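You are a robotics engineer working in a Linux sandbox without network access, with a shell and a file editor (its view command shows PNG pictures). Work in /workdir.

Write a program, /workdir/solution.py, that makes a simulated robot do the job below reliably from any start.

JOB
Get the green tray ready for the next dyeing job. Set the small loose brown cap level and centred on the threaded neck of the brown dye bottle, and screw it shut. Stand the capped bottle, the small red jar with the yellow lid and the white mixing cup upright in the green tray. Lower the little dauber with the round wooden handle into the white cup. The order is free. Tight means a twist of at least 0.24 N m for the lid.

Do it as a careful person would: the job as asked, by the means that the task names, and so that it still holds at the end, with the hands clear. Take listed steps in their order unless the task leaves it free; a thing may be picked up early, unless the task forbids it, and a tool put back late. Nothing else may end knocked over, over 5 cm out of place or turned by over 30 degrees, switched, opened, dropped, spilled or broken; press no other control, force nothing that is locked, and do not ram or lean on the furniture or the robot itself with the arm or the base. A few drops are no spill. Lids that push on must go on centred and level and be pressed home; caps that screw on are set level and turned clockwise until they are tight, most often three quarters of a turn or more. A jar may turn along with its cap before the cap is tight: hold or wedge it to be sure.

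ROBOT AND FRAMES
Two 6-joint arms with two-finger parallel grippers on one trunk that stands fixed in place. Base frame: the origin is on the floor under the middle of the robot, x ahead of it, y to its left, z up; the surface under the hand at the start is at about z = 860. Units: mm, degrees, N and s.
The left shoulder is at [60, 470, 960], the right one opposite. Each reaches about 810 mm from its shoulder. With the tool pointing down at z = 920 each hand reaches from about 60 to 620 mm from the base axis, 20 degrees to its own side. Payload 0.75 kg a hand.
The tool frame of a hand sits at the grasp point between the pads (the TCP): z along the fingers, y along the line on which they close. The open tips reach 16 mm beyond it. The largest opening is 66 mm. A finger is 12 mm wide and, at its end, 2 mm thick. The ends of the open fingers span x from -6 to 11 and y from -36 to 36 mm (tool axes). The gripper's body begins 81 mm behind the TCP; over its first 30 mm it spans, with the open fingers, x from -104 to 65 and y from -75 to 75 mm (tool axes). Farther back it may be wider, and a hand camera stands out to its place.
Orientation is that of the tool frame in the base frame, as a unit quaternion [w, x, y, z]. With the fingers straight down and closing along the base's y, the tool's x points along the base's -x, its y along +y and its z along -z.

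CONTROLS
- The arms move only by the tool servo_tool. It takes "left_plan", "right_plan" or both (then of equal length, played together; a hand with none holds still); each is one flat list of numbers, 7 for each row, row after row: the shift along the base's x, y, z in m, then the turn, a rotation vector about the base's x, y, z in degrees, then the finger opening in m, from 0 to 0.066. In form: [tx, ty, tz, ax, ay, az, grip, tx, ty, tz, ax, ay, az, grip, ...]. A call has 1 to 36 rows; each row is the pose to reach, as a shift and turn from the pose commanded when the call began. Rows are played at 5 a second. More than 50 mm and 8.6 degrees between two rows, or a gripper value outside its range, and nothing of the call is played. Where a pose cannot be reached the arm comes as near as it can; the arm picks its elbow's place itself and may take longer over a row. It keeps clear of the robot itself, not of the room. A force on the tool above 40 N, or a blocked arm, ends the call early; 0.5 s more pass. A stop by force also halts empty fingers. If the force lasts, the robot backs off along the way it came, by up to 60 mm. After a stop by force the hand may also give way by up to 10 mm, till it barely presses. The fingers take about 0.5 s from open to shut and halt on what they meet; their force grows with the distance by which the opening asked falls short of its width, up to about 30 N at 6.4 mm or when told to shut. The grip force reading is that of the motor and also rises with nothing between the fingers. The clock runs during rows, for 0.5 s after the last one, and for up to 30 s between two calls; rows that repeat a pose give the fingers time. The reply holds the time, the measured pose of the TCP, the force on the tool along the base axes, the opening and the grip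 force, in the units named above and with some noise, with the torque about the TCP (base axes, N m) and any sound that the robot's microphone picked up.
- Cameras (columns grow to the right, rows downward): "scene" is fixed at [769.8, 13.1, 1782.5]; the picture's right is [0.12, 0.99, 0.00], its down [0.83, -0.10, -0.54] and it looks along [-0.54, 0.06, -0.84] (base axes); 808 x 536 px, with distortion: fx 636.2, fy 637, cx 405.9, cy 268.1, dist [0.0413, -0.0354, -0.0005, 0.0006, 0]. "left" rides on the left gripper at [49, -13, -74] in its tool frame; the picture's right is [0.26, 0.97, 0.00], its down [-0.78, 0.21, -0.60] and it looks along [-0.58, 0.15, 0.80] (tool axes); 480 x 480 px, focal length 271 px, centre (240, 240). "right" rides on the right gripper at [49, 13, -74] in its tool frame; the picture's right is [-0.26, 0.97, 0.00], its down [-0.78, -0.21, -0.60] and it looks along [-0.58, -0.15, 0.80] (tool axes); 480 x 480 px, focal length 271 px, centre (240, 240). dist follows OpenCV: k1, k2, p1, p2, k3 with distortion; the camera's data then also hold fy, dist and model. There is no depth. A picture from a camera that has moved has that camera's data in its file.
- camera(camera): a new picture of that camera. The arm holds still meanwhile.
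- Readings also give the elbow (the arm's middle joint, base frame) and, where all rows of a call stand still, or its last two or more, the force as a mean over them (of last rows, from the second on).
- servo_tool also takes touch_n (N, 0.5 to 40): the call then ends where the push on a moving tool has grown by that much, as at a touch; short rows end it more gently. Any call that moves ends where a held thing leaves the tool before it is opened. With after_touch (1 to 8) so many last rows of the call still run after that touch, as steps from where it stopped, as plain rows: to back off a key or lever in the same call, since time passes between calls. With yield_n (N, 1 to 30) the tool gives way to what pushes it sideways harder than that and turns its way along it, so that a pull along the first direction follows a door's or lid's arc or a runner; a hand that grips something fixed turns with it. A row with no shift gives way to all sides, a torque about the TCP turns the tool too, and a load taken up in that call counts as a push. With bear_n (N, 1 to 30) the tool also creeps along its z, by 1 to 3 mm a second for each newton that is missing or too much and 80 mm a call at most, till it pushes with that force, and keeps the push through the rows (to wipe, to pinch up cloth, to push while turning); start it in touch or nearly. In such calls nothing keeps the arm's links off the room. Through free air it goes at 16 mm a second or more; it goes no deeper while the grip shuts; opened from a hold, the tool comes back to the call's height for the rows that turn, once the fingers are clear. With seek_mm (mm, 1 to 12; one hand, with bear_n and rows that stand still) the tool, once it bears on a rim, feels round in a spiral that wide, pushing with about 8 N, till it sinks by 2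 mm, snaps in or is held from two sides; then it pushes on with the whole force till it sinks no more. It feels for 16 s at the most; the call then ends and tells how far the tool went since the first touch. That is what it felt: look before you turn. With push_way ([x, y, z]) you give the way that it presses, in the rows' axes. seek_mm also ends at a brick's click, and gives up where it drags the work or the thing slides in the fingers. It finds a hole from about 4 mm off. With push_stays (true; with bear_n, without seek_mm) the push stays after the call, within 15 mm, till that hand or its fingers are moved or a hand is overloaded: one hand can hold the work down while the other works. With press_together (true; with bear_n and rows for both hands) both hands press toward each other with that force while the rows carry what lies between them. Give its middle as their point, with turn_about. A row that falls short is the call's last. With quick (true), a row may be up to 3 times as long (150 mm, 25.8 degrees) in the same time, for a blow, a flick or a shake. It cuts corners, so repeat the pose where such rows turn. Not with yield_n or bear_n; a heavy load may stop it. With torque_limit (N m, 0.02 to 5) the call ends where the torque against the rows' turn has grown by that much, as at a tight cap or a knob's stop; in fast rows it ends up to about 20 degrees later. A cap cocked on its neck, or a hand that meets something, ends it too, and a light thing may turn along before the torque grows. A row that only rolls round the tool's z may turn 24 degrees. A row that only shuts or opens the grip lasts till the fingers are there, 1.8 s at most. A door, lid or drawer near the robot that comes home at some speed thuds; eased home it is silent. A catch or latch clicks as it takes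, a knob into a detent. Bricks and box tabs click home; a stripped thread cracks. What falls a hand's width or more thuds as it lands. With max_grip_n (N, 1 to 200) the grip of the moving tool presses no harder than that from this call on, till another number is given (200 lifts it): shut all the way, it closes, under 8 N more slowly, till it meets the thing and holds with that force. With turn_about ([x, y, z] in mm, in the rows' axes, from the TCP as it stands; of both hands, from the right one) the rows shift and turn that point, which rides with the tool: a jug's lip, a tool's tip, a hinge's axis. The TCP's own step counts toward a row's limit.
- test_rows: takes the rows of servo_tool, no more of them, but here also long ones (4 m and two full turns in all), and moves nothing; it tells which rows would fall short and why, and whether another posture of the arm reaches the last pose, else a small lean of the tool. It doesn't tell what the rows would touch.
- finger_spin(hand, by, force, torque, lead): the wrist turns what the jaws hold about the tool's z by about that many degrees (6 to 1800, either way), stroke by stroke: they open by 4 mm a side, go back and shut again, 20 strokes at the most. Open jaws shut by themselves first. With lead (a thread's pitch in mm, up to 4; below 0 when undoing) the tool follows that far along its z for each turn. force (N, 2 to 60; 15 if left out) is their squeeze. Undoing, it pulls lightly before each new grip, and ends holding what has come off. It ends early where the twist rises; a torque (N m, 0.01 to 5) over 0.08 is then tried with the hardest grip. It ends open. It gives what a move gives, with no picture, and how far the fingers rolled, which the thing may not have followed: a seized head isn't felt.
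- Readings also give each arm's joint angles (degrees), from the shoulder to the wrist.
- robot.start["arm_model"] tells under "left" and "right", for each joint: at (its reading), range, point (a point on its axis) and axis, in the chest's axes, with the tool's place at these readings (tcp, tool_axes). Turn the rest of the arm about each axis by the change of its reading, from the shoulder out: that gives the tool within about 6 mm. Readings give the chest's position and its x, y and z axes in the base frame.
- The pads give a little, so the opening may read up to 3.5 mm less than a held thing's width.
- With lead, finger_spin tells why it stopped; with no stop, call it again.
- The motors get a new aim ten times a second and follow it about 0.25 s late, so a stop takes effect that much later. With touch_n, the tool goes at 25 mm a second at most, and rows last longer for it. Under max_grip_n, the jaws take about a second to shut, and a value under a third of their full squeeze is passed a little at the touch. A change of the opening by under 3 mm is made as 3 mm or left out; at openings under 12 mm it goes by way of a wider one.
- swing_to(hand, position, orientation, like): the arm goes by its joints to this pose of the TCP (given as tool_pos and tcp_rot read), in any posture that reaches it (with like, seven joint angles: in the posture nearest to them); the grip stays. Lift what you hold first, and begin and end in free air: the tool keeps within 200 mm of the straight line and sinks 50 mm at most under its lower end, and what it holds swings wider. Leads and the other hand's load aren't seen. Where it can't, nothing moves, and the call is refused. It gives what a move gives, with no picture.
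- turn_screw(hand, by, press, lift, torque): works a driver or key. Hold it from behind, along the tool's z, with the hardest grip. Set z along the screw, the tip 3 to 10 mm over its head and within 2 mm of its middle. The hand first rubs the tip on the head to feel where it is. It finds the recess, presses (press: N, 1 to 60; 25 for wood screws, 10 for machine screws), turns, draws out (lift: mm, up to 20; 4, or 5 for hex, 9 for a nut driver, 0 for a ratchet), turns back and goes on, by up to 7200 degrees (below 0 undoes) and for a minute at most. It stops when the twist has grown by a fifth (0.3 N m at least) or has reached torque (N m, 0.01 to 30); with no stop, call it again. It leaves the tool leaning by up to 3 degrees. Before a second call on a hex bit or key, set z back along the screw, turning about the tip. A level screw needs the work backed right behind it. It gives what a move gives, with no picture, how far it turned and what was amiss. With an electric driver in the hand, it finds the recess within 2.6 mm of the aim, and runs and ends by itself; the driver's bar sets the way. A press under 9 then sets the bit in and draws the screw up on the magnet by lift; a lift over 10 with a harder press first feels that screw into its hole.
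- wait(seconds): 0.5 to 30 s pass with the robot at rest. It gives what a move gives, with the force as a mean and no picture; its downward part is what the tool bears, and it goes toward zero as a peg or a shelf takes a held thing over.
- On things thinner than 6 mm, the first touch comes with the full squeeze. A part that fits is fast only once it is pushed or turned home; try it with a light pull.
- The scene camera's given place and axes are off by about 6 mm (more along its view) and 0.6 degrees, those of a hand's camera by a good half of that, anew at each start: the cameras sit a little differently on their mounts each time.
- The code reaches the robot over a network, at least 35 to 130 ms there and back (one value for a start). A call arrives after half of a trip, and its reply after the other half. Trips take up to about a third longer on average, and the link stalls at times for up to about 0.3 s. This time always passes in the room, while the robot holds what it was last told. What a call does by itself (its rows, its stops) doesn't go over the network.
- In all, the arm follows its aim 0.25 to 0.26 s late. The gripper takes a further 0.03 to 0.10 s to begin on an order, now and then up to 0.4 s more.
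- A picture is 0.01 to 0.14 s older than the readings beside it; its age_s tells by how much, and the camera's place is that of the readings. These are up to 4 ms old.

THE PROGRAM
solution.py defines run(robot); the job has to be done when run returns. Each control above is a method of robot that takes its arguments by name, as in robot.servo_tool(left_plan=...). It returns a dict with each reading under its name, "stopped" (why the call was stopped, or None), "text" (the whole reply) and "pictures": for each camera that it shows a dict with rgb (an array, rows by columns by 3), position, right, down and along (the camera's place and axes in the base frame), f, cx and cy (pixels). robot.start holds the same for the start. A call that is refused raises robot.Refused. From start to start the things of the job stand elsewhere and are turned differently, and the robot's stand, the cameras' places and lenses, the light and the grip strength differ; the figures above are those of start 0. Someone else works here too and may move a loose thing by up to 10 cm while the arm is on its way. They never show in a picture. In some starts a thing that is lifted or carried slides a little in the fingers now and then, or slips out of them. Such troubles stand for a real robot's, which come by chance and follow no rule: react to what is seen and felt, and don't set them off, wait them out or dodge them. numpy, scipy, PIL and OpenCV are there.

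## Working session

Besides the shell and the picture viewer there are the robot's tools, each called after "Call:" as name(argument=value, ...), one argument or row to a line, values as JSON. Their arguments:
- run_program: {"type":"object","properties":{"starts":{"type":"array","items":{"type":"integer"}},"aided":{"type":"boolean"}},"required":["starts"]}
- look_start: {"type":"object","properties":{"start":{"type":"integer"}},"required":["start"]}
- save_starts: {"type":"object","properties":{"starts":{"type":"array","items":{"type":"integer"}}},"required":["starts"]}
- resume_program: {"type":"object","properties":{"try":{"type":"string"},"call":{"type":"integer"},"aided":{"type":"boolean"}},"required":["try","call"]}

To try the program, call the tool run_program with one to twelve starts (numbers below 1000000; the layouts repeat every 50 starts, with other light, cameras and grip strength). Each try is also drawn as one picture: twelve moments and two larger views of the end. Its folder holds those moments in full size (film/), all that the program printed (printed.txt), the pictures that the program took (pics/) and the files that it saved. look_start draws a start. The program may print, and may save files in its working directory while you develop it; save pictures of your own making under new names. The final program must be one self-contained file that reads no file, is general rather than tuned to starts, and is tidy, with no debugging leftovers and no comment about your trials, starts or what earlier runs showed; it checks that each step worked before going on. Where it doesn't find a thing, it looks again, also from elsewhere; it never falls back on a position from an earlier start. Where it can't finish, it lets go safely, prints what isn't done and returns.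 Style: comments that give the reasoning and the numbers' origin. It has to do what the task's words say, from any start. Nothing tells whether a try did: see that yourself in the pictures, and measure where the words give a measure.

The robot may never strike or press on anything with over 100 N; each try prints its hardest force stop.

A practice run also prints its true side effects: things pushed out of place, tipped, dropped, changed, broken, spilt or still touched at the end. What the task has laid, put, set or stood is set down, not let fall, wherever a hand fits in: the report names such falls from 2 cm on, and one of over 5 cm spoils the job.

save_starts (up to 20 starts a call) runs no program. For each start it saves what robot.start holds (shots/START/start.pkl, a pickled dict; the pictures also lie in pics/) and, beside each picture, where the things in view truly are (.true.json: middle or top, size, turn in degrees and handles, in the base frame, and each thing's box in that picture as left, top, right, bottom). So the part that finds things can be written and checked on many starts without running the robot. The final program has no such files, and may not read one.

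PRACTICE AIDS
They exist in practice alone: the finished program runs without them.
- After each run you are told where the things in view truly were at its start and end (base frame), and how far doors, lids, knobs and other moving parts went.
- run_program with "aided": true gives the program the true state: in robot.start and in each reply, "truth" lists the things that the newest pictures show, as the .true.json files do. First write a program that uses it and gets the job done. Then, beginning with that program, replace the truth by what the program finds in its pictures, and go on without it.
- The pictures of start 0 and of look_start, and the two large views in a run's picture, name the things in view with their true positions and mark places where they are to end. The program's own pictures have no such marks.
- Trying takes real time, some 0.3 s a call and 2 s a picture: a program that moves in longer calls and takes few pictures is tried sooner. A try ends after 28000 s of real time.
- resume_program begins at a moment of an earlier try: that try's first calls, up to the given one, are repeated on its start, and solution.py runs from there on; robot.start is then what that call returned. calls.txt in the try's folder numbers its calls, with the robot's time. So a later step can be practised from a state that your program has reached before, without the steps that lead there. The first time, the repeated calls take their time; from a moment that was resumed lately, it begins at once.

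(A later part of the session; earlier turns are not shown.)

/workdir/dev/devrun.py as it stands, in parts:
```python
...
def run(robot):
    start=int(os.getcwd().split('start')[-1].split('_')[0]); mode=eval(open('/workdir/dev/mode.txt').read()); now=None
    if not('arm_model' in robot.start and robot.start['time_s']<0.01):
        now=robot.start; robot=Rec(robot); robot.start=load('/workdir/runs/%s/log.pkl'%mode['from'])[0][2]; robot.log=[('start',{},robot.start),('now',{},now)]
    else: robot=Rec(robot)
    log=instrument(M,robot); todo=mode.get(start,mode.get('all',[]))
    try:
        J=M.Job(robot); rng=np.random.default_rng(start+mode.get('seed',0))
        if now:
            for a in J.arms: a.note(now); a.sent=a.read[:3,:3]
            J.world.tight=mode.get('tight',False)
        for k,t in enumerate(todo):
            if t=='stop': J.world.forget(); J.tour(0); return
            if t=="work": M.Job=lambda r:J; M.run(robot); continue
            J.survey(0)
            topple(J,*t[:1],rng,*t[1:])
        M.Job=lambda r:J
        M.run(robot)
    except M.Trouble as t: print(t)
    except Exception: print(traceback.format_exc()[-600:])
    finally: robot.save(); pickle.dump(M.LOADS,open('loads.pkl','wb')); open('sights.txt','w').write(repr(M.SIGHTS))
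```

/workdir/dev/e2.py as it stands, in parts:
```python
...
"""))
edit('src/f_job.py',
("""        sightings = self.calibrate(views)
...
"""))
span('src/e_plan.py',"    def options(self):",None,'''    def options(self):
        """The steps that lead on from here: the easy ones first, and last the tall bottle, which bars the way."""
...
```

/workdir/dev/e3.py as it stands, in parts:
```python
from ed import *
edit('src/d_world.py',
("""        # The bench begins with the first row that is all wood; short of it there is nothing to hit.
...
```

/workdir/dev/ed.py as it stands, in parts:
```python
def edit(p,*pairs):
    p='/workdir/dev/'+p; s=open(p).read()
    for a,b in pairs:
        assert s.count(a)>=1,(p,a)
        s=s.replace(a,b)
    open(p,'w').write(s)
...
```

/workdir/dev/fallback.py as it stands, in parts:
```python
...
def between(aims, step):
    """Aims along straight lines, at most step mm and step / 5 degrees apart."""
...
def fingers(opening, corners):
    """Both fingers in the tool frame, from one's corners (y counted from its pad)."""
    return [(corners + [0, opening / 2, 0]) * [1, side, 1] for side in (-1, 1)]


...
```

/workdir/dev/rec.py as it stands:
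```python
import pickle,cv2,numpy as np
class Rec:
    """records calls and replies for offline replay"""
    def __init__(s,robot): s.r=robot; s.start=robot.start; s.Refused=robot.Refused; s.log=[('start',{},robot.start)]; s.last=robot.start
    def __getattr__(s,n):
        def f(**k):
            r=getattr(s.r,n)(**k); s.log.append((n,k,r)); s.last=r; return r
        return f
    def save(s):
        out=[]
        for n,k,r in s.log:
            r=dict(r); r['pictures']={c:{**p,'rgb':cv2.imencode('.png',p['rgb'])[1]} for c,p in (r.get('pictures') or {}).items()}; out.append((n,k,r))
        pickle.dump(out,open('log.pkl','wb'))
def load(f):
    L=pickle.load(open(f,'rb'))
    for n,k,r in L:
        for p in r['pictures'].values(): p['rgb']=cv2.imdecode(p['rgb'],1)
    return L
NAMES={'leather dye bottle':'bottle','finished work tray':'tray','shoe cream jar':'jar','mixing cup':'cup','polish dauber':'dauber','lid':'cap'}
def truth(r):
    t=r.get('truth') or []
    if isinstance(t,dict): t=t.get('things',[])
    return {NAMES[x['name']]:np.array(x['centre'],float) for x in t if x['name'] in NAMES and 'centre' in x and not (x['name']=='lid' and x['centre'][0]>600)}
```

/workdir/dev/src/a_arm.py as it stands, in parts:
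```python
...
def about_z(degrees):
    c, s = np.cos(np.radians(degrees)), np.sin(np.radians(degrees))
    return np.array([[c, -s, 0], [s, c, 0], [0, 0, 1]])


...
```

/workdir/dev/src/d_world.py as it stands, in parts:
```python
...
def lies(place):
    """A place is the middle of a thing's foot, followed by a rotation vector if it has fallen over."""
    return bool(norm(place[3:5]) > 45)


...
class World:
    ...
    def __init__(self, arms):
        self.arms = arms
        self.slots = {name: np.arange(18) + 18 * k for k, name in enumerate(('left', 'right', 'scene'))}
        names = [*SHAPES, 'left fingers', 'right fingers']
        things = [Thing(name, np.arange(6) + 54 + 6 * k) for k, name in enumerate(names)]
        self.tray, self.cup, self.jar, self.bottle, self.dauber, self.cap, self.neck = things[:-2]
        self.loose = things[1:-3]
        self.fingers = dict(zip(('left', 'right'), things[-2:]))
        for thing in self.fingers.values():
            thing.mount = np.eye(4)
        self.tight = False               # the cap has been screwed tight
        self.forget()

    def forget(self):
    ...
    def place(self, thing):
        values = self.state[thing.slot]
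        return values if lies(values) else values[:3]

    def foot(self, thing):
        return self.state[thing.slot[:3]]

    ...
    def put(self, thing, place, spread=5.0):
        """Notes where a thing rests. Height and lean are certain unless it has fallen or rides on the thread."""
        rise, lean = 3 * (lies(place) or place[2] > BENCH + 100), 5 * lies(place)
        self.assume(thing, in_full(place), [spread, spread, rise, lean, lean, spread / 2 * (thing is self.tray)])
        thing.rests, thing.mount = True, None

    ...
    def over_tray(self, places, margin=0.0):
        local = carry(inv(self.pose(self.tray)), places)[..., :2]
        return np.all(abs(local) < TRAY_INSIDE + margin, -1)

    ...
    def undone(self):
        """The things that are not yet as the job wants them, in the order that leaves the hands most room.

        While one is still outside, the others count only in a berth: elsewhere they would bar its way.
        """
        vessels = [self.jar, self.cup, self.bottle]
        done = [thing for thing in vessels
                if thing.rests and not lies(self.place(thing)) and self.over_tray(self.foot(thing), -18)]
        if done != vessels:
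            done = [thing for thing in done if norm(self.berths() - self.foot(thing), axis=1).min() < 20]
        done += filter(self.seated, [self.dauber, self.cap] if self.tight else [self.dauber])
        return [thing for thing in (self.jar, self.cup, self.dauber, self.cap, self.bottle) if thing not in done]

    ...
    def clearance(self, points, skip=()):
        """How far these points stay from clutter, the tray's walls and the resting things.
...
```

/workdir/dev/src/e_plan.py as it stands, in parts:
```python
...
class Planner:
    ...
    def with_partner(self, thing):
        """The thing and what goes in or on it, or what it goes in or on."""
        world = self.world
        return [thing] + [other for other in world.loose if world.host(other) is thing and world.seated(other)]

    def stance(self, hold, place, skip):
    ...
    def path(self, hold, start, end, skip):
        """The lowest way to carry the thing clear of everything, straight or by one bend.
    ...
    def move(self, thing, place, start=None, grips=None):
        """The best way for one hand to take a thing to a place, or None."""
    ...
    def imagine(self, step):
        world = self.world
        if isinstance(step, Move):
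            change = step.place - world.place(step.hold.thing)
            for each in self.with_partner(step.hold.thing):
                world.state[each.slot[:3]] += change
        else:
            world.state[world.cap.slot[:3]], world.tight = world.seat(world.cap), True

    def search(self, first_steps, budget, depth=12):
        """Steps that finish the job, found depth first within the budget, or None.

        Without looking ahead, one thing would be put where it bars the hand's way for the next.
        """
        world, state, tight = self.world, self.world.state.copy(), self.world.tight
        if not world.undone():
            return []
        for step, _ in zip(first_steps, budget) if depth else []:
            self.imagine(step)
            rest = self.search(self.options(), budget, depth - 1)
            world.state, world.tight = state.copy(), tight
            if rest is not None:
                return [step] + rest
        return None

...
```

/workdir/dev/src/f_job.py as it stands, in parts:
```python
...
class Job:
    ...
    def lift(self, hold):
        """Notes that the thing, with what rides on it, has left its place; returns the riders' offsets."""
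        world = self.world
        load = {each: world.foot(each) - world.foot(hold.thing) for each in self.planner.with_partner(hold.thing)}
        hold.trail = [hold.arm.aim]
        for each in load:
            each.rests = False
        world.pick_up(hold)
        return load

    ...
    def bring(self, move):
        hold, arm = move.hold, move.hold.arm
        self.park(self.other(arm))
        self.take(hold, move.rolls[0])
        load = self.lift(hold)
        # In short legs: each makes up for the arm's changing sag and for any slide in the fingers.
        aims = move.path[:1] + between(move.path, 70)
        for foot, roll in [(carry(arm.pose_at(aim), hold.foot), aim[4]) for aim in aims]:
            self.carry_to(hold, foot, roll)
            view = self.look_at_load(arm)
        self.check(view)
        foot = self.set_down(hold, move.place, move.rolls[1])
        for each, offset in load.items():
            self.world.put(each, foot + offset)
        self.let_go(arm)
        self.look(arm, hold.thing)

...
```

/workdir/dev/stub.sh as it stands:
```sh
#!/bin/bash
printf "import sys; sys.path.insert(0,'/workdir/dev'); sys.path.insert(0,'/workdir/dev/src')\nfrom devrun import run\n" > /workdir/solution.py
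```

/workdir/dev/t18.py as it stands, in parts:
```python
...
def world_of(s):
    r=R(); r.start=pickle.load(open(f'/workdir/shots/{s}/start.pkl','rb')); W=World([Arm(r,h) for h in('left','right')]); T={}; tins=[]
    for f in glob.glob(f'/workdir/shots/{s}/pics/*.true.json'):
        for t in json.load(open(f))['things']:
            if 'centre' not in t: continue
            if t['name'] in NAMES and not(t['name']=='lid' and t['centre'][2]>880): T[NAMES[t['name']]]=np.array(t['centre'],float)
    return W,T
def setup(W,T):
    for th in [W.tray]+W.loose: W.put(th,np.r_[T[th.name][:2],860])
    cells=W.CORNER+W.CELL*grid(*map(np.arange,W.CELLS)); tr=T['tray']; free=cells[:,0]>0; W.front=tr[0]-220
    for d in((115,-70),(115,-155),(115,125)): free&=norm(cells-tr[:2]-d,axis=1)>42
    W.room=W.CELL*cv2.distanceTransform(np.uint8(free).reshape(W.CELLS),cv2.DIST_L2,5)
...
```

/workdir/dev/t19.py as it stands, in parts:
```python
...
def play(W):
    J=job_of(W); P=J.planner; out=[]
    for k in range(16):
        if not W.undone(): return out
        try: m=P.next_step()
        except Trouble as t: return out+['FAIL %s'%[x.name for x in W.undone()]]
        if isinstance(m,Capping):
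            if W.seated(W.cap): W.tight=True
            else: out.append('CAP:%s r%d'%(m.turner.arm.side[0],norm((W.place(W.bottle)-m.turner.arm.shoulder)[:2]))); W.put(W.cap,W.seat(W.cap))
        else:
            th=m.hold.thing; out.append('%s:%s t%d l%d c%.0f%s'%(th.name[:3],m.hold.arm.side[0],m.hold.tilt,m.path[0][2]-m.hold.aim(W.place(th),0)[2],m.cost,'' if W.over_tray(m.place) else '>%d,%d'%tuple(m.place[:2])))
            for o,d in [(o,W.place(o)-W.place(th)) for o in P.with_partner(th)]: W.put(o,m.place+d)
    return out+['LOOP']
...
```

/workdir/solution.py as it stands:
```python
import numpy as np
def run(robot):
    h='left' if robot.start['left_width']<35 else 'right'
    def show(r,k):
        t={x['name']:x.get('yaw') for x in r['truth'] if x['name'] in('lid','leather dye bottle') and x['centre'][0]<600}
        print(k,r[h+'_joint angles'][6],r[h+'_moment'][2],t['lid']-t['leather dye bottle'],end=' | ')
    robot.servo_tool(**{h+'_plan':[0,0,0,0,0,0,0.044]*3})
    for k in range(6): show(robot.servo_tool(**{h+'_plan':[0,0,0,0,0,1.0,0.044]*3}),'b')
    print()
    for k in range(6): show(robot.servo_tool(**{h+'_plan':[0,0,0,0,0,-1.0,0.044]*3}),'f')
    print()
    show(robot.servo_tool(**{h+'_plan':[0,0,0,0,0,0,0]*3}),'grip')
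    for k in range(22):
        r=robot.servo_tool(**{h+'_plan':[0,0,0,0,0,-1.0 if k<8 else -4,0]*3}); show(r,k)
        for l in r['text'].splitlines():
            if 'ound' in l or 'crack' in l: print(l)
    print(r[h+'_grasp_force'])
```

Call:
resume_program(
  try="028_start28",
  call=198,
  aided=true,
)

```text
start 28: the program ran to its end; ended at 426 s after 36 calls; force stops 0; side effects: dye bottle is still touched; dye bottle/cap is still touched; picture: runs/030_start28/film.png
truly, at the start (base frame, mm): leather dye bottle middle [433.0, 125.0, 924.0], turned 46.0 degrees; finished work tray top [405.0, -54.0, 863.0], turned 90.0 degrees; shoe cream jar middle [350.0, 210.0, 890.0], turned 172.0 degrees; mixing cup middle [248.0, -169.0, 898.0], turned 119.0 degrees; polish dauber middle [277.0, -17.0, 895.0], turned -176.0 degrees; lid middle [260.0, 46.0, 868.0], turned 90.0 degrees; finished work tray middle [405.0, -54.0, 872.0], turned 90.0 degrees; open polish tin middle [530.0, 76.0, 867.0], turned -90.0 degrees; polish tin middle [520.0, -124.0, 872.0], turned -61.0 degrees; polish tin middle [520.0, -209.0, 872.0], turned -25.0 degrees; brush drawer middle [385.0, -303.0, 740.0], slid to 0.0 (shut 0.0, open 336.0)
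truly, at the end (base frame, mm): leather dye bottle middle [259.0, 179.0, 927.0], turned 32.0 degrees; shoe cream jar middle [406.0, -53.0, 894.0], turned 157.0 degrees; mixing cup middle [404.0, -127.0, 902.0], turned 115.0 degrees; polish dauber middle [405.0, -126.0, 903.0], turned 158.0 degrees; lid middle [261.0, 180.0, 986.0], turned -172.0 degrees; finished work tray middle [405.0, -54.0, 872.0], turned 90.0 degrees; open polish tin middle [530.0, 76.0, 867.0], turned -90.0 degrees; polish tin middle [520.0, -124.0, 872.0], turned -61.0 degrees; faded bag flap middle [650.0, 310.0, 862.0], turned -90.0 degrees; button pack middle [670.0, 16.0, 863.0], turned -91.0 degrees
truly, parts that move: brush drawer slides from 0 (shut) to 336 (open) mm: 0 at the start, 0 to 0 on the way, 0 at the end
b -50.4 -0.1 -195.0 | b -49.8 -0.12 -195.0 | b -48.6 -0.1 -195.0 | b -47.5 -0.06 -195.0 | b -46.3 -0.04 -195.0 | b -45.5 -0.01 -195.0 | 
f -46.1 -0.05 -195.0 | f -47.0 0.03 -195.0 | f -47.9 0.05 -195.0 | f -49.0 0.05 -195.0 | f -49.9 0.06 -195.0 | f -51.1 0.05 -195.0 | 
grip -51.2 0.02 -195.0 | 0 -51.4 0.23 -195.0 | 1 -51.6 0.34 -195.0 | 2 -52.3 0.45 -196.0 | 3 -53.2 0.5 -196.0 | 4 -54.2 0.5 -197.0 | 5 -55.0 0.55 -197.0 | 6 -56.0 0.57 -198.0 | 7 -57.1 0.56 -199.0 | 8 -60.8 0.52 -202.0 | 9 -64.8 0.63 -204.0 | 10 -68.1 0.79 -204.0 | 11 -71.9 0.75 -205.0 | 12 -75.7 0.73 -205.0 | 13 -80.8 0.56 -204.0 | 14 -83.8 0.77 -204.0 | 15 -87.9 0.62 -204.0 | 16 -91.8 0.59 -204.0 | 17 -95.3 0.62 -204.0 | 18 -100.4 0.27 -204.0 | 19 -103.1 0.55 -204.0 | 20 -106.4 0.77 -205.0 | 21 -110.5 0.61 -204.0 | 33.0
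```

```bash
cd /workdir; dev/stub.sh; cat dev/t18.py; cat > dev/t36.py <<'E'
import pickle,glob,numpy as np
from rec import truth
for f in sorted(glob.glob('/workdir/runs/019_start*/log.pkl')+glob.glob('/workdir/runs/02[0178]_start*/log.pkl')):
    L=pickle.load(open(f,'rb')); last={}
    for i,(n,k,r) in enumerate(L):
        if n=='camera' or n=='start': continue
        for name,p in truth(r).items():
            if name in last and np.linalg.norm(p[:2]-last[name][1][:2])>12 and abs(p[2]-last[name][1][2])<3 and i-last[name][0]<4:
                if min(np.linalg.norm(np.array(r[h+'_tool_pos'])-p)+100*(r[h+'_grasp_force']<5) for h in('left','right'))>110:
                    h=min(('left','right'),key=lambda h:np.linalg.norm(np.array(r[h+'_tool_pos'])-p))
                    print(f.split('/')[3],i,r['time_s'],name,last[name][1],'->',p,'hand dist %.0f'%np.linalg.norm(np.array(r[h+'_tool_pos'])-p))
            last[name]=(i,p)
E
dev/py t36.py
```

```text
import sys; sys.path.insert(0,'/workdir/dev/src'); sys.path.insert(0,'/workdir/dev')
import os; os.environ['OPENBLAS_NUM_THREADS']='1'
from e_plan import *
from rec import NAMES
import json,glob,pickle,time
np.set_printoptions(precision=0,suppress=True,linewidth=200)
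class R: pass
def world_of(s):
    r=R(); r.start=pickle.load(open(f'/workdir/shots/{s}/start.pkl','rb')); W=World([Arm(r,h) for h in('left','right')]); T={}; tins=[]
    for f in glob.glob(f'/workdir/shots/{s}/pics/*.true.json'):
        for t in json.load(open(f))['things']:
            if 'centre' not in t: continue
            if t['name'] in NAMES and not(t['name']=='lid' and t['centre'][2]>880): T[NAMES[t['name']]]=np.array(t['centre'],float)
    return W,T
def setup(W,T):
    for th in [W.tray]+W.loose: W.put(th,np.r_[T[th.name][:2],860])
    cells=W.CORNER+W.CELL*grid(*map(np.arange,W.CELLS)); tr=T['tray']; free=cells[:,0]>0; W.front=tr[0]-220
    for d in((115,-70),(115,-155),(115,125)): free&=norm(cells-tr[:2]-d,axis=1)>42
    W.room=W.CELL*cv2.distanceTransform(np.uint8(free).reshape(W.CELLS),cv2.DIST_L2,5)
def play(W):
    P=Planner(W); out=[]
    def do(m):
        th=m.hold.thing; out.append('%s:%s t%d l%d c%.0f%s'%(th.name,m.hold.arm.side[0],m.hold.tilt,m.path[0][2]-m.hold.aim(W.place(th),0)[2],m.cost,'' if W.over_tray(m.place) else '->%s'%m.place[:2].astype(int)))
        rid=[(o,W.place(o)-W.place(th)) for o in P.with_partner(th)]
        for o,d in rid: W.put(o,m.place+d)
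    for th in (W.jar,W.cup,W.dauber,W.cap,W.bottle):
        for k in range(5):
            if W.seated(th) if W.host(th) else W.over_tray(W.place(th)): break
            m=P.capping() if th is W.cap else P.route(th,[W.seat(th)] if th is W.dauber else P.berths(th))
            if m is None: out.append(th.name+' NONE'); break
            if isinstance(m,Capping):
                out.append('CAP:%s r%d'%(m.turner.arm.side[0],norm((W.place(W.bottle)-m.turner.arm.shoulder)[:2]))); W.put(th,W.seat(th))
            else: do(m)
        else: out.append('LOOP')
    return out
if __name__=='__main__':
  for s in range(20):
    W,T=world_of(s)
    if len(T)<6: print(s,'missing',T.keys()); continue
    setup(W,T); t=time.time(); print(s,T['tray'][:2],' | '.join(play(W)),'%.0fs'%(time.time()-t))
019_start4 26 86.2 jar [451.  31. 890.] -> [459.  87. 890.] hand dist 120
020_start6 26 86.9 jar [417. 145. 890.] -> [474. 141. 890.] hand dist 114
020_start6 28 89.9 jar [474. 141. 890.] -> [497. 139. 890.] hand dist 210
021_start18 114 225.0 jar [448.  16. 890.] -> [497. -14. 890.] hand dist 106
027_start20 29 84.6 cup [ 237. -383.  898.] -> [ 252. -309.  898.] hand dist 94
027_start24 62 143.4 cup [ 237. -179.  898.] -> [ 300. -186.  898.] hand dist 85
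028_start29 59 144.0 cup [ 255. -237.  898.] -> [ 320. -243.  898.] hand dist 87
```

```bash
cd /workdir; sed -i 's/W.front=tr\[0\]-220/W.front=tr[0]-202/' dev/t18.py; cat > dev/t37.py <<'E'
from t19 import *
from multiprocessing import Pool
def one(k):
    rng=np.random.default_rng(k); s=k%20; W,T=world_of(s); setup(W,T)
    th=[W.jar,W.cup,W.bottle,W.dauber,W.cap,W.jar][k//20%6]
    for _ in range(200):
        p=W.place(th)+about_z(rng.uniform(0,360))@[rng.uniform(50,100),0,0]
        if p[0]>W.front+30 and not W.over_tray(p) and W.clearance(th.corners+p,[th])>10: break
    W.put(th,p); t=time.time(); o=play(W)
    return k,s,th.name,p[:2].astype(int).tolist(),T['tray'][:2].tolist(),o,time.time()-t
if __name__=='__main__':
    with Pool(2) as P:
        n=0
        for k,s,name,p,tr,o,t in P.imap(one,eval(sys.argv[1])):
            n+=1
            if 'FAIL' in o[-1] or 'LOOP' in o[-1] or t>60 or len(sys.argv)>2: print(k,s,name,p,'tray',tr,'|'.join(o),'%.0fs'%t,flush=True)
        print(n,'done')
E
dev/py t37.py 'range(120)'
```

```text
120 done
```

```bash
cd /workdir; cat > dev/e4.py <<'E'
from ed import *
edit('src/d_world.py',
("""        self.tight = False               # the cap has been screwed tight
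""","""        self.tight = False               # the cap has been screwed tight
        self.placed = frozenset()        # what a hand has set down; what fell might lean on the tray's wall
"""),
("""        done = [thing for thing in vessels
                if thing.rests and not lies(self.place(thing)) and self.over_tray(self.foot(thing), -18)]
""","""        done = [thing for thing in vessels if thing in self.placed and thing.rests
                and not lies(self.place(thing)) and self.over_tray(self.foot(thing), -18)]
"""))
edit('src/e_plan.py',
("""                world.state[each.slot[:3]] += change
""","""                world.state[each.slot[:3]] += change
            world.placed |= {step.hold.thing}
"""),
("""        world, state, tight = self.world, self.world.state.copy(), self.world.tight
""","""        world = self.world
        state, tight, placed = world.state.copy(), world.tight, world.placed
"""),
("world.state, world.tight = state.copy(), tight","world.state, world.tight, world.placed = state.copy(), tight, placed"))
edit('src/f_job.py',
("""        hold.trail = [hold.arm.aim]
""","""        hold.trail = [hold.arm.aim]
        world.placed -= {hold.thing}
"""),
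("""            self.world.put(each, foot + offset)
""","""            self.world.put(each, foot + offset)
        self.world.placed |= {hold.thing}
"""),
("""        # In short legs: each makes up for the arm's changing sag and for any slide in the fingers.
        aims = move.path[:1] + between(move.path, 70)
""","""        # In short legs: each makes up for the arm's changing sag and for any slide in the
        # fingers, so that a load hanging low can't shove anything as far as 50 mm.
        aims = move.path[:1] + between(move.path, 48)
"""))
edit('t19.py',("            for o,d in [(o,W.place","            W.placed|={th}\n            for o,d in [(o,W.place"))
edit('devrun.py',("J.world.tight=mode.get('tight',False)","J.world.tight=mode.get('tight',False); J.world.placed=frozenset(getattr(J.world,n) for n in mode.get('placed',[]))"))
E
dev/py e4.py && dev/py lint.py && dev/py t37.py 'range(4)' v; python3 dev/build.py; cp solution.py dev/fallback.py; rm -rf dev/src_v031; cp -r dev/src dev/src_v031
```

```text
attr? set() name? set()
unused set() long []
0 0 jar [340, 130] tray [405.0, -159.0] jar:l t36 l12 c4>268,20|jar:r t24 l45 c6|cup:r t0 l45 c2|dau:r t0 l100 c5|bot:r t24 l42 c4>268,-180|CAP:r r356|bot:r t12 l45 c3 11s
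1 1 jar [409, 168] tray [405.0, -152.0] jar:l t36 l51 c13|cup:r t0 l45 c2|dau:r t0 l100 c5|CAP:l r381|bot:l t6 l12 c1>268,0|bot:r t0 l81 c7 8s
2 2 jar [512, 141] tray [405.0, -143.0] jar:l t36 l63 c10|cup:r t0 l45 c2|dau:r t0 l100 c5|bot:r t42 l42 c6>268,-160|CAP:r r373|bot:r t0 l81 c5 9s
3 3 jar [612, 342] tray [455.0, -64.0] jar:l t30 l51 c8|cup:r t6 l45 c3|dau:r t6 l100 c6|bot:l t0 l12 c1>338,180|CAP:l r401|bot:l t42 l45 c12 9s
4 done
1754 lines
```

Call:
run_program(
  starts=[21,17,12],
)

```text
start 21: the program ran to its end; ended at 667 s after 320 calls; force stops 0; side effects: none; picture: runs/031_start21/film.png
truly, at the start (base frame, mm): leather dye bottle middle [440.0, -38.0, 924.0], turned 156.0 degrees; finished work tray top [455.0, -222.0, 863.0], turned 90.0 degrees; shoe cream jar middle [618.0, -3.0, 890.0], turned 115.0 degrees; mixing cup middle [293.0, -329.0, 898.0], turned -98.0 degrees; polish dauber middle [348.0, -204.0, 895.0], turned 101.0 degrees; lid middle [310.0, -122.0, 868.0], turned 90.0 degrees; finished work tray middle [455.0, -222.0, 872.0], turned 90.0 degrees; polish tin middle [570.0, -292.0, 872.0], turned -61.0 degrees; polish tin middle [570.0, -377.0, 872.0], turned -25.0 degrees; dusty shoe middle [601.0, 620.0, 902.0], turned -86.0 degrees; buckle drawer middle [435.0, 535.0, 740.0], slid to 0.0 (shut 0.0, open 336.0)
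truly, at the end (base frame, mm): leather dye bottle middle [453.0, -221.0, 928.0], turned 163.0 degrees; finished work tray top [454.0, -220.0, 863.0], turned 90.0 degrees; shoe cream jar middle [452.0, -135.0, 894.0], turned 98.0 degrees; mixing cup middle [454.0, -299.0, 902.0], turned -101.0 degrees; polish dauber middle [454.0, -298.0, 903.0], turned 90.0 degrees; lid middle [453.0, -221.0, 988.0], turned 161.0 degrees; polish tin middle [570.0, -377.0, 872.0], turned -25.0 degrees; finished work tray middle [454.0, -220.0, 872.0], turned 90.0 degrees; dusty shoe middle [601.0, 620.0, 902.0], turned -86.0 degrees; polish tin middle [570.0, -292.0, 872.0], turned -61.0 degrees; brush drawer middle [435.0, -403.0, 740.0], slid to 0.0 (shut 0.0, open 336.0)
truly, parts that move: buckle drawer slides from 0 (shut) to 336 (open) mm: 0 at the start, 0 to 0 on the way, 0 at the end; brush drawer slides from 0 (shut) to 336 (open) mm: 0 at the start, 0 to 0 on the way, 0 at the end; heel tip drawer slides from 0 (shut) to 336 (open) mm: 0 at the start, 0 to 0 on the way, 0 at the end; polish drawer slides from 0 (shut) to 336 (open) mm: 0 at the start, 0 to 0 on the way, 0 at the end; sealer timer dial turns from 0 (shut) to 180 (open) degrees: 0 at the start, 0 to 0 on the way, 0 at the end; dye drawer slides from 0 (shut) to 336 (open) mm: 0 at the start, 0 to 0 on the way, 0 at the end; sealer arm turns from 0 (shut) to 38 (open) degrees: -0 at the start, -0 to -0 on the way, -0 at the end
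Looking again: the cup is not seen where it should be.
Looking again: the bottle is not seen where it should be.
Done: bottle shut tight; bottle, jar and cup in the tray; dauber in the cup.

start 17: the program ran to its end; ended at 516 s after 274 calls; force stops 0; side effects: none; picture: runs/031_start17/film.png
truly, at the start (base frame, mm): leather dye bottle middle [379.0, 241.0, 924.0], turned -92.0 degrees; finished work tray top [432.0, 50.0, 863.0], turned 90.0 degrees; shoe cream jar middle [600.0, 343.0, 890.0], turned -90.0 degrees; mixing cup middle [357.0, -148.0, 898.0], turned -76.0 degrees; polish dauber middle [302.0, 25.0, 895.0], turned 80.0 degrees; lid middle [287.0, 150.0, 868.0], turned 90.0 degrees; finished work tray middle [432.0, 50.0, 872.0], turned 90.0 degrees; polish tin middle [547.0, -105.0, 872.0], turned -25.0 degrees; polish tin middle [547.0, -20.0, 872.0], turned -61.0 degrees; open polish tin middle [557.0, 180.0, 867.0], turned -90.0 degrees; polish drawer middle [435.0, 216.0, 740.0], slid to 0.0 (shut 0.0, open 336.0); brush drawer middle [435.0, -253.0, 740.0], slid to 0.0 (shut 0.0, open 336.0)
truly, at the end (base frame, mm): leather dye bottle middle [433.0, 128.0, 928.0], turned -103.0 degrees; finished work tray top [432.0, 50.0, 863.0], turned 90.0 degrees; shoe cream jar middle [432.0, 51.0, 894.0], turned -125.0 degrees; mixing cup middle [428.0, -37.0, 902.0], turned -78.0 degrees; polish dauber middle [430.0, -36.0, 903.0], turned 67.0 degrees; lid middle [433.0, 128.0, 988.0], turned 166.0 degrees
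truly, parts that move: polish drawer slides from 0 (shut) to 336 (open) mm: 0 at the start, 0 to 0 on the way, 0 at the end; brush drawer slides from 0 (shut) to 336 (open) mm: 0 at the start, 0 to 0 on the way, 0 at the end; sealer timer dial turns from 0 (shut) to 180 (open) degrees: 0 at the start, 0 to 0 on the way, 0 at the end; foil stamper switch turns from 0 (shut) to 70 (open) degrees: 0 at the start, 0 to 0 on the way, 0 at the end; foil stamper ram slides from 0 (shut) to 40 (open) mm: 0 at the start, 0 to 0 on the way, 0 at the end; sealer arm turns from 0 (shut) to 38 (open) degrees: -0 at the start, -0 to -0 on the way, -0 at the end; dye drawer slides from 0 (shut) to 336 (open) mm: 0 at the start, 0 to 0 on the way, 0 at the end
Done: bottle shut tight; bottle, jar and cup in the tray; dauber in the cup.

start 12: the program ran to its end; ended at 682 s after 321 calls; force stops 0; side effects: done tray was pushed out of place; picture: runs/031_start12/film.png
truly, at the start (base frame, mm): leather dye bottle middle [456.0, 174.0, 924.0], turned 95.0 degrees; finished work tray top [455.0, -119.0, 863.0], turned 90.0 degrees; shoe cream jar middle [553.0, 118.0, 890.0], turned -129.0 degrees; mixing cup middle [316.0, -301.0, 898.0], turned 128.0 degrees; polish dauber middle [338.0, -141.0, 895.0], turned -104.0 degrees; lid middle [310.0, -19.0, 868.0], turned 90.0 degrees; finished work tray middle [455.0, -119.0, 872.0], turned 90.0 degrees; polish tin middle [570.0, -189.0, 872.0], turned -61.0 degrees; polish tin middle [570.0, -274.0, 872.0], turned -25.0 degrees; open polish tin middle [580.0, 11.0, 867.0], turned -90.0 degrees; polish drawer middle [435.0, 16.0, 740.0], slid to 0.0 (shut 0.0, open 336.0)
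truly, at the end (base frame, mm): leather dye bottle middle [437.0, -194.0, 928.0], turned 70.0 degrees; finished work tray top [437.0, -196.0, 863.0], turned 89.0 degrees; shoe cream jar middle [436.0, -116.0, 894.0], turned -153.0 degrees; mixing cup middle [432.0, -271.0, 902.0], turned 130.0 degrees; polish dauber middle [433.0, -271.0, 903.0], turned -122.0 degrees; lid middle [437.0, -194.0, 988.0], turned 171.0 degrees; finished work tray middle [437.0, -196.0, 872.0], turned 89.0 degrees; brush drawer middle [435.0, -453.0, 740.0], slid to 0.0 (shut 0.0, open 336.0); polish tin middle [570.0, -274.0, 872.0], turned -25.0 degrees
truly, parts that move: polish drawer slides from 0 (shut) to 336 (open) mm: 0 at the start, 0 to 0 on the way, 0 at the end; brush drawer slides from 0 (shut) to 336 (open) mm: 0 at the start, 0 to 0 on the way, 0 at the end; buckle drawer slides from 0 (shut) to 336 (open) mm: 0 at the start, 0 to 0 on the way, 0 at the end; dye drawer slides from 0 (shut) to 336 (open) mm: 0 at the start, 0 to 0 on the way, 0 at the end; sealer timer dial turns from 0 (shut) to 180 (open) degrees: 0 at the start, 0 to 0 on the way, 0 at the end; foil stamper switch turns from 0 (shut) to 70 (open) degrees: 0 at the start, 0 to 0 on the way, 0 at the end; foil stamper ram slides from 0 (shut) to 40 (open) mm: 0 at the start, 0 to 0 on the way, 0 at the end; sealer arm turns from 0 (shut) to 38 (open) degrees: -0 at the start, -0 to -0 on the way, -0 at the end
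Looking again: the dauber is not seen where it should be.
Done: bottle shut tight; bottle, jar and cup in the tray; dauber in the cup.
```

View /workdir/runs/031_start12/film.png

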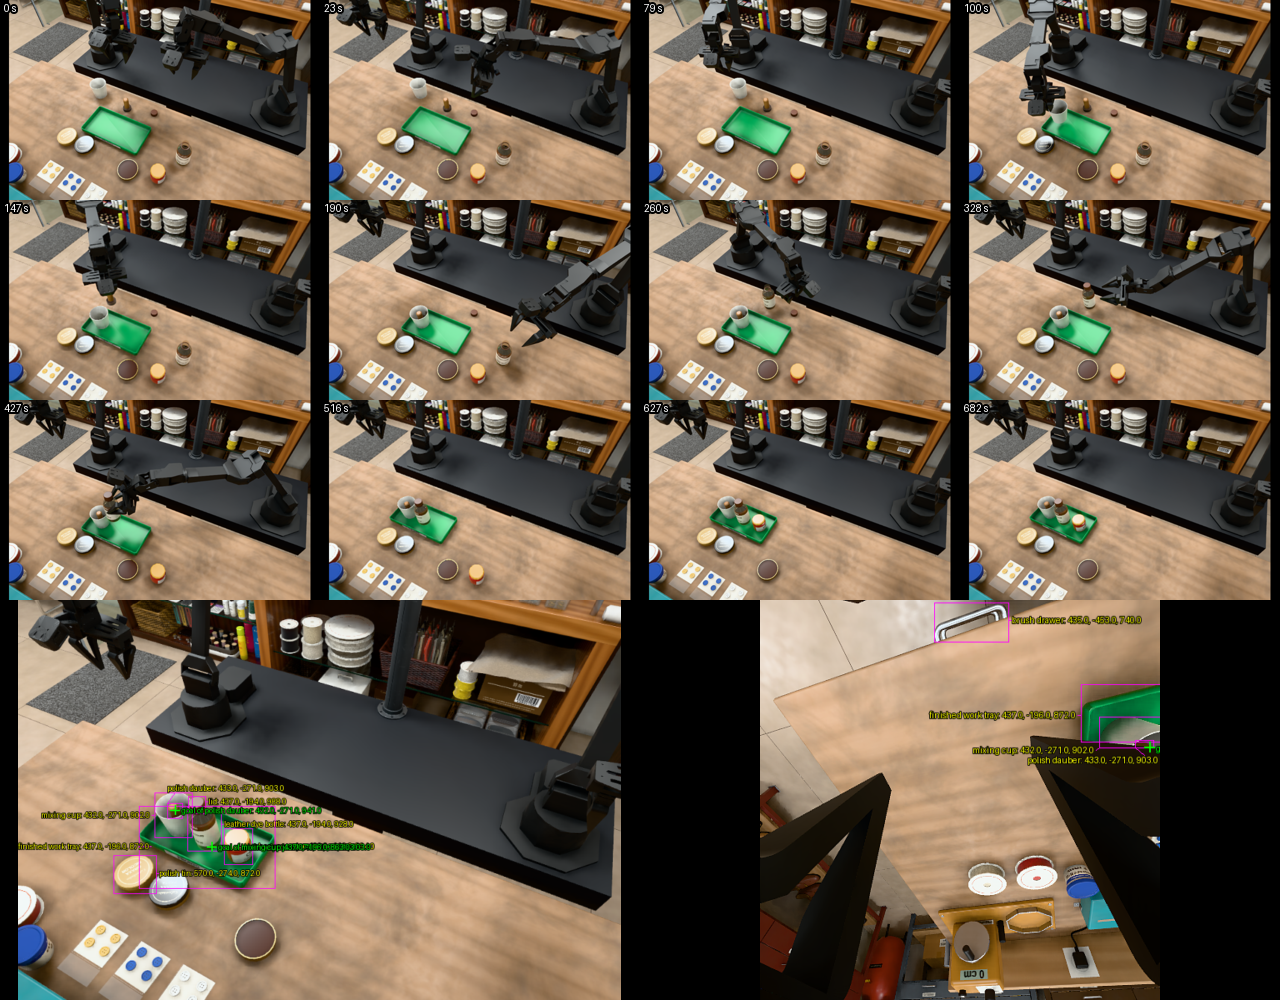

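```bash
cd /workdir; ls runs/031_start12/pics | grep png | tr '\n' ' '; grep -n camera runs/031_start12/calls.txt | sed -n 12,45p | tr '\n' ';'
```

```text
000_left.png 000_right.png 000_scene.png 004_scene.png 006_left.png 009_left.png 011_left.png 014_left.png 016_left.png 020_right.png 022_right.png 025_right.png 027_right.png 030_right.png 035_right.png 036_scene.png 038_right.png 044_right.png 047_right.png 049_right.png 051_right.png 054_right.png 056_right.png 058_right.png 059_scene.png 070_right.png 073_right.png 074_scene.png 077_right.png 083_right.png 085_right.png 088_right.png 090_right.png 092_right.png 093_scene.png 103_right.png 107_left.png 108_scene.png 110_left.png 115_left.png 118_left.png 120_left.png 122_left.png 124_left.png 126_left.png 128_left.png 131_left.png 133_left.png 134_scene.png 144_left.png 148_right.png 149_scene.png 151_right.png 160_right.png 162_right.png 174_right.png 180_left.png 181_scene.png 183_left.png 189_right.png 190_scene.png 193_right.png 206_right.png 214_left.png 215_scene.png 217_left.png 222_left.png 224_left.png 226_left.png 228_left.png 230_left.png 231_scene.png 241_left.png 243_left.png 244_scene.png 246_left.png 251_left.png 253_left.png 255_left.png 257_left.png 259_left.png 260_scene.png 268_scene.png 270_left.png 272_left.png 274_left.png 276_left.png 278_left.png 282_right.png 284_right.png 286_right.png 288_right.png 290_right.png 295_left.png 296_scene.png 298_left.png 306_left.png 308_left.png 310_left.png 312_left.png 314_left.png 316_left.png 318_left.png 319_scene.png 327_left.png 330_scene.png 332_left.png 334_left.png 336_left.png 338_left.png 340_left.png 343_right.png 345_right.png 348_right.png 350_right.png 352_right.png 27:27 78.8 s camera;28:28 79.0 s camera;30:30 81.5 s camera;35:35 88.3 s camera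;37:37 90.5 s camera;39:39 92.2 s camera;41:41 94.2 s camera;43:43 95.9 s camera;45:45 97.6 s camera;47:47 99.4 s camera;48:48 99.6 s camera;57:57 114.5 s camera;59:59 131.2 s camera;60:60 131.3 s camera;63:63 135.5 s camera;68:68 143.3 s camera;70:70 145.2 s camera;72:72 147.1 s camera;74:74 148.8 s camera;76:76 150.5 s camera;77:77 150.9 s camera;86:86 166.8 s camera;89:89 189.9 s camera;90:90 190.1 s camera;92:92 192.6 s camera;97:97 200.0 s camera;99:99 202.4 s camera;101:101 204.5 s camera;103:103 206.5 s camera;105:105 208.5 s camera;107:107 210.4 s camera;109:109 212.3 s camera;111:111 214.3 s camera;113:113 216.2 s camera;
```

```bash
cd /workdir && ls runs | tail -8 && ls runs/031_start12 && cat runs/031_start12/printed.txt | tail -40 && ls runs/031_start12/pics | grep png | tr '\n' ' ' | tail -c 1500
```

```text
028_start29
028_start30
028_start31
029_start28
030_start28
031_start12
031_start17
031_start21
calls.txt
film
film.png
pics
printed.txt
solution.py
Looking again: the dauber is not seen where it should be.
Done: bottle shut tight; bottle, jar and cup in the tray; dauber in the cup.
09_left.png 011_left.png 014_left.png 016_left.png 020_right.png 022_right.png 025_right.png 027_right.png 030_right.png 035_right.png 036_scene.png 038_right.png 044_right.png 047_right.png 049_right.png 051_right.png 054_right.png 056_right.png 058_right.png 059_scene.png 070_right.png 073_right.png 074_scene.png 077_right.png 083_right.png 085_right.png 088_right.png 090_right.png 092_right.png 093_scene.png 103_right.png 107_left.png 108_scene.png 110_left.png 115_left.png 118_left.png 120_left.png 122_left.png 124_left.png 126_left.png 128_left.png 131_left.png 133_left.png 134_scene.png 144_left.png 148_right.png 149_scene.png 151_right.png 160_right.png 162_right.png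 174_right.png 180_left.png 181_scene.png 183_left.png 189_right.png 190_scene.png 193_right.png 206_right.png 214_left.png 215_scene.png 217_left.png 222_left.png 224_left.png 226_left.png 228_left.png 230_left.png 231_scene.png 241_left.png 243_left.png 244_scene.png 246_left.png 251_left.png 253_left.png 255_left.png 257_left.png 259_left.png 260_scene.png 268_scene.png 270_left.png 272_left.png 274_left.png 276_left.png 278_left.png 282_right.png 284_right.png 286_right.png 288_right.png 290_right.png 295_left.png 296_scene.png 298_left.png 306_left.png 308_left.png 310_left.png 312_left.png 314_left.png 316_left.png 318_left.png 319_scene.png 327_left.png 330_scene.png 332_left.png 334_left.png 336_left.png 338_left.png 340_left.png 343_right.png 345_right.png 348_right.png 350_right.png 352_right.png 
```

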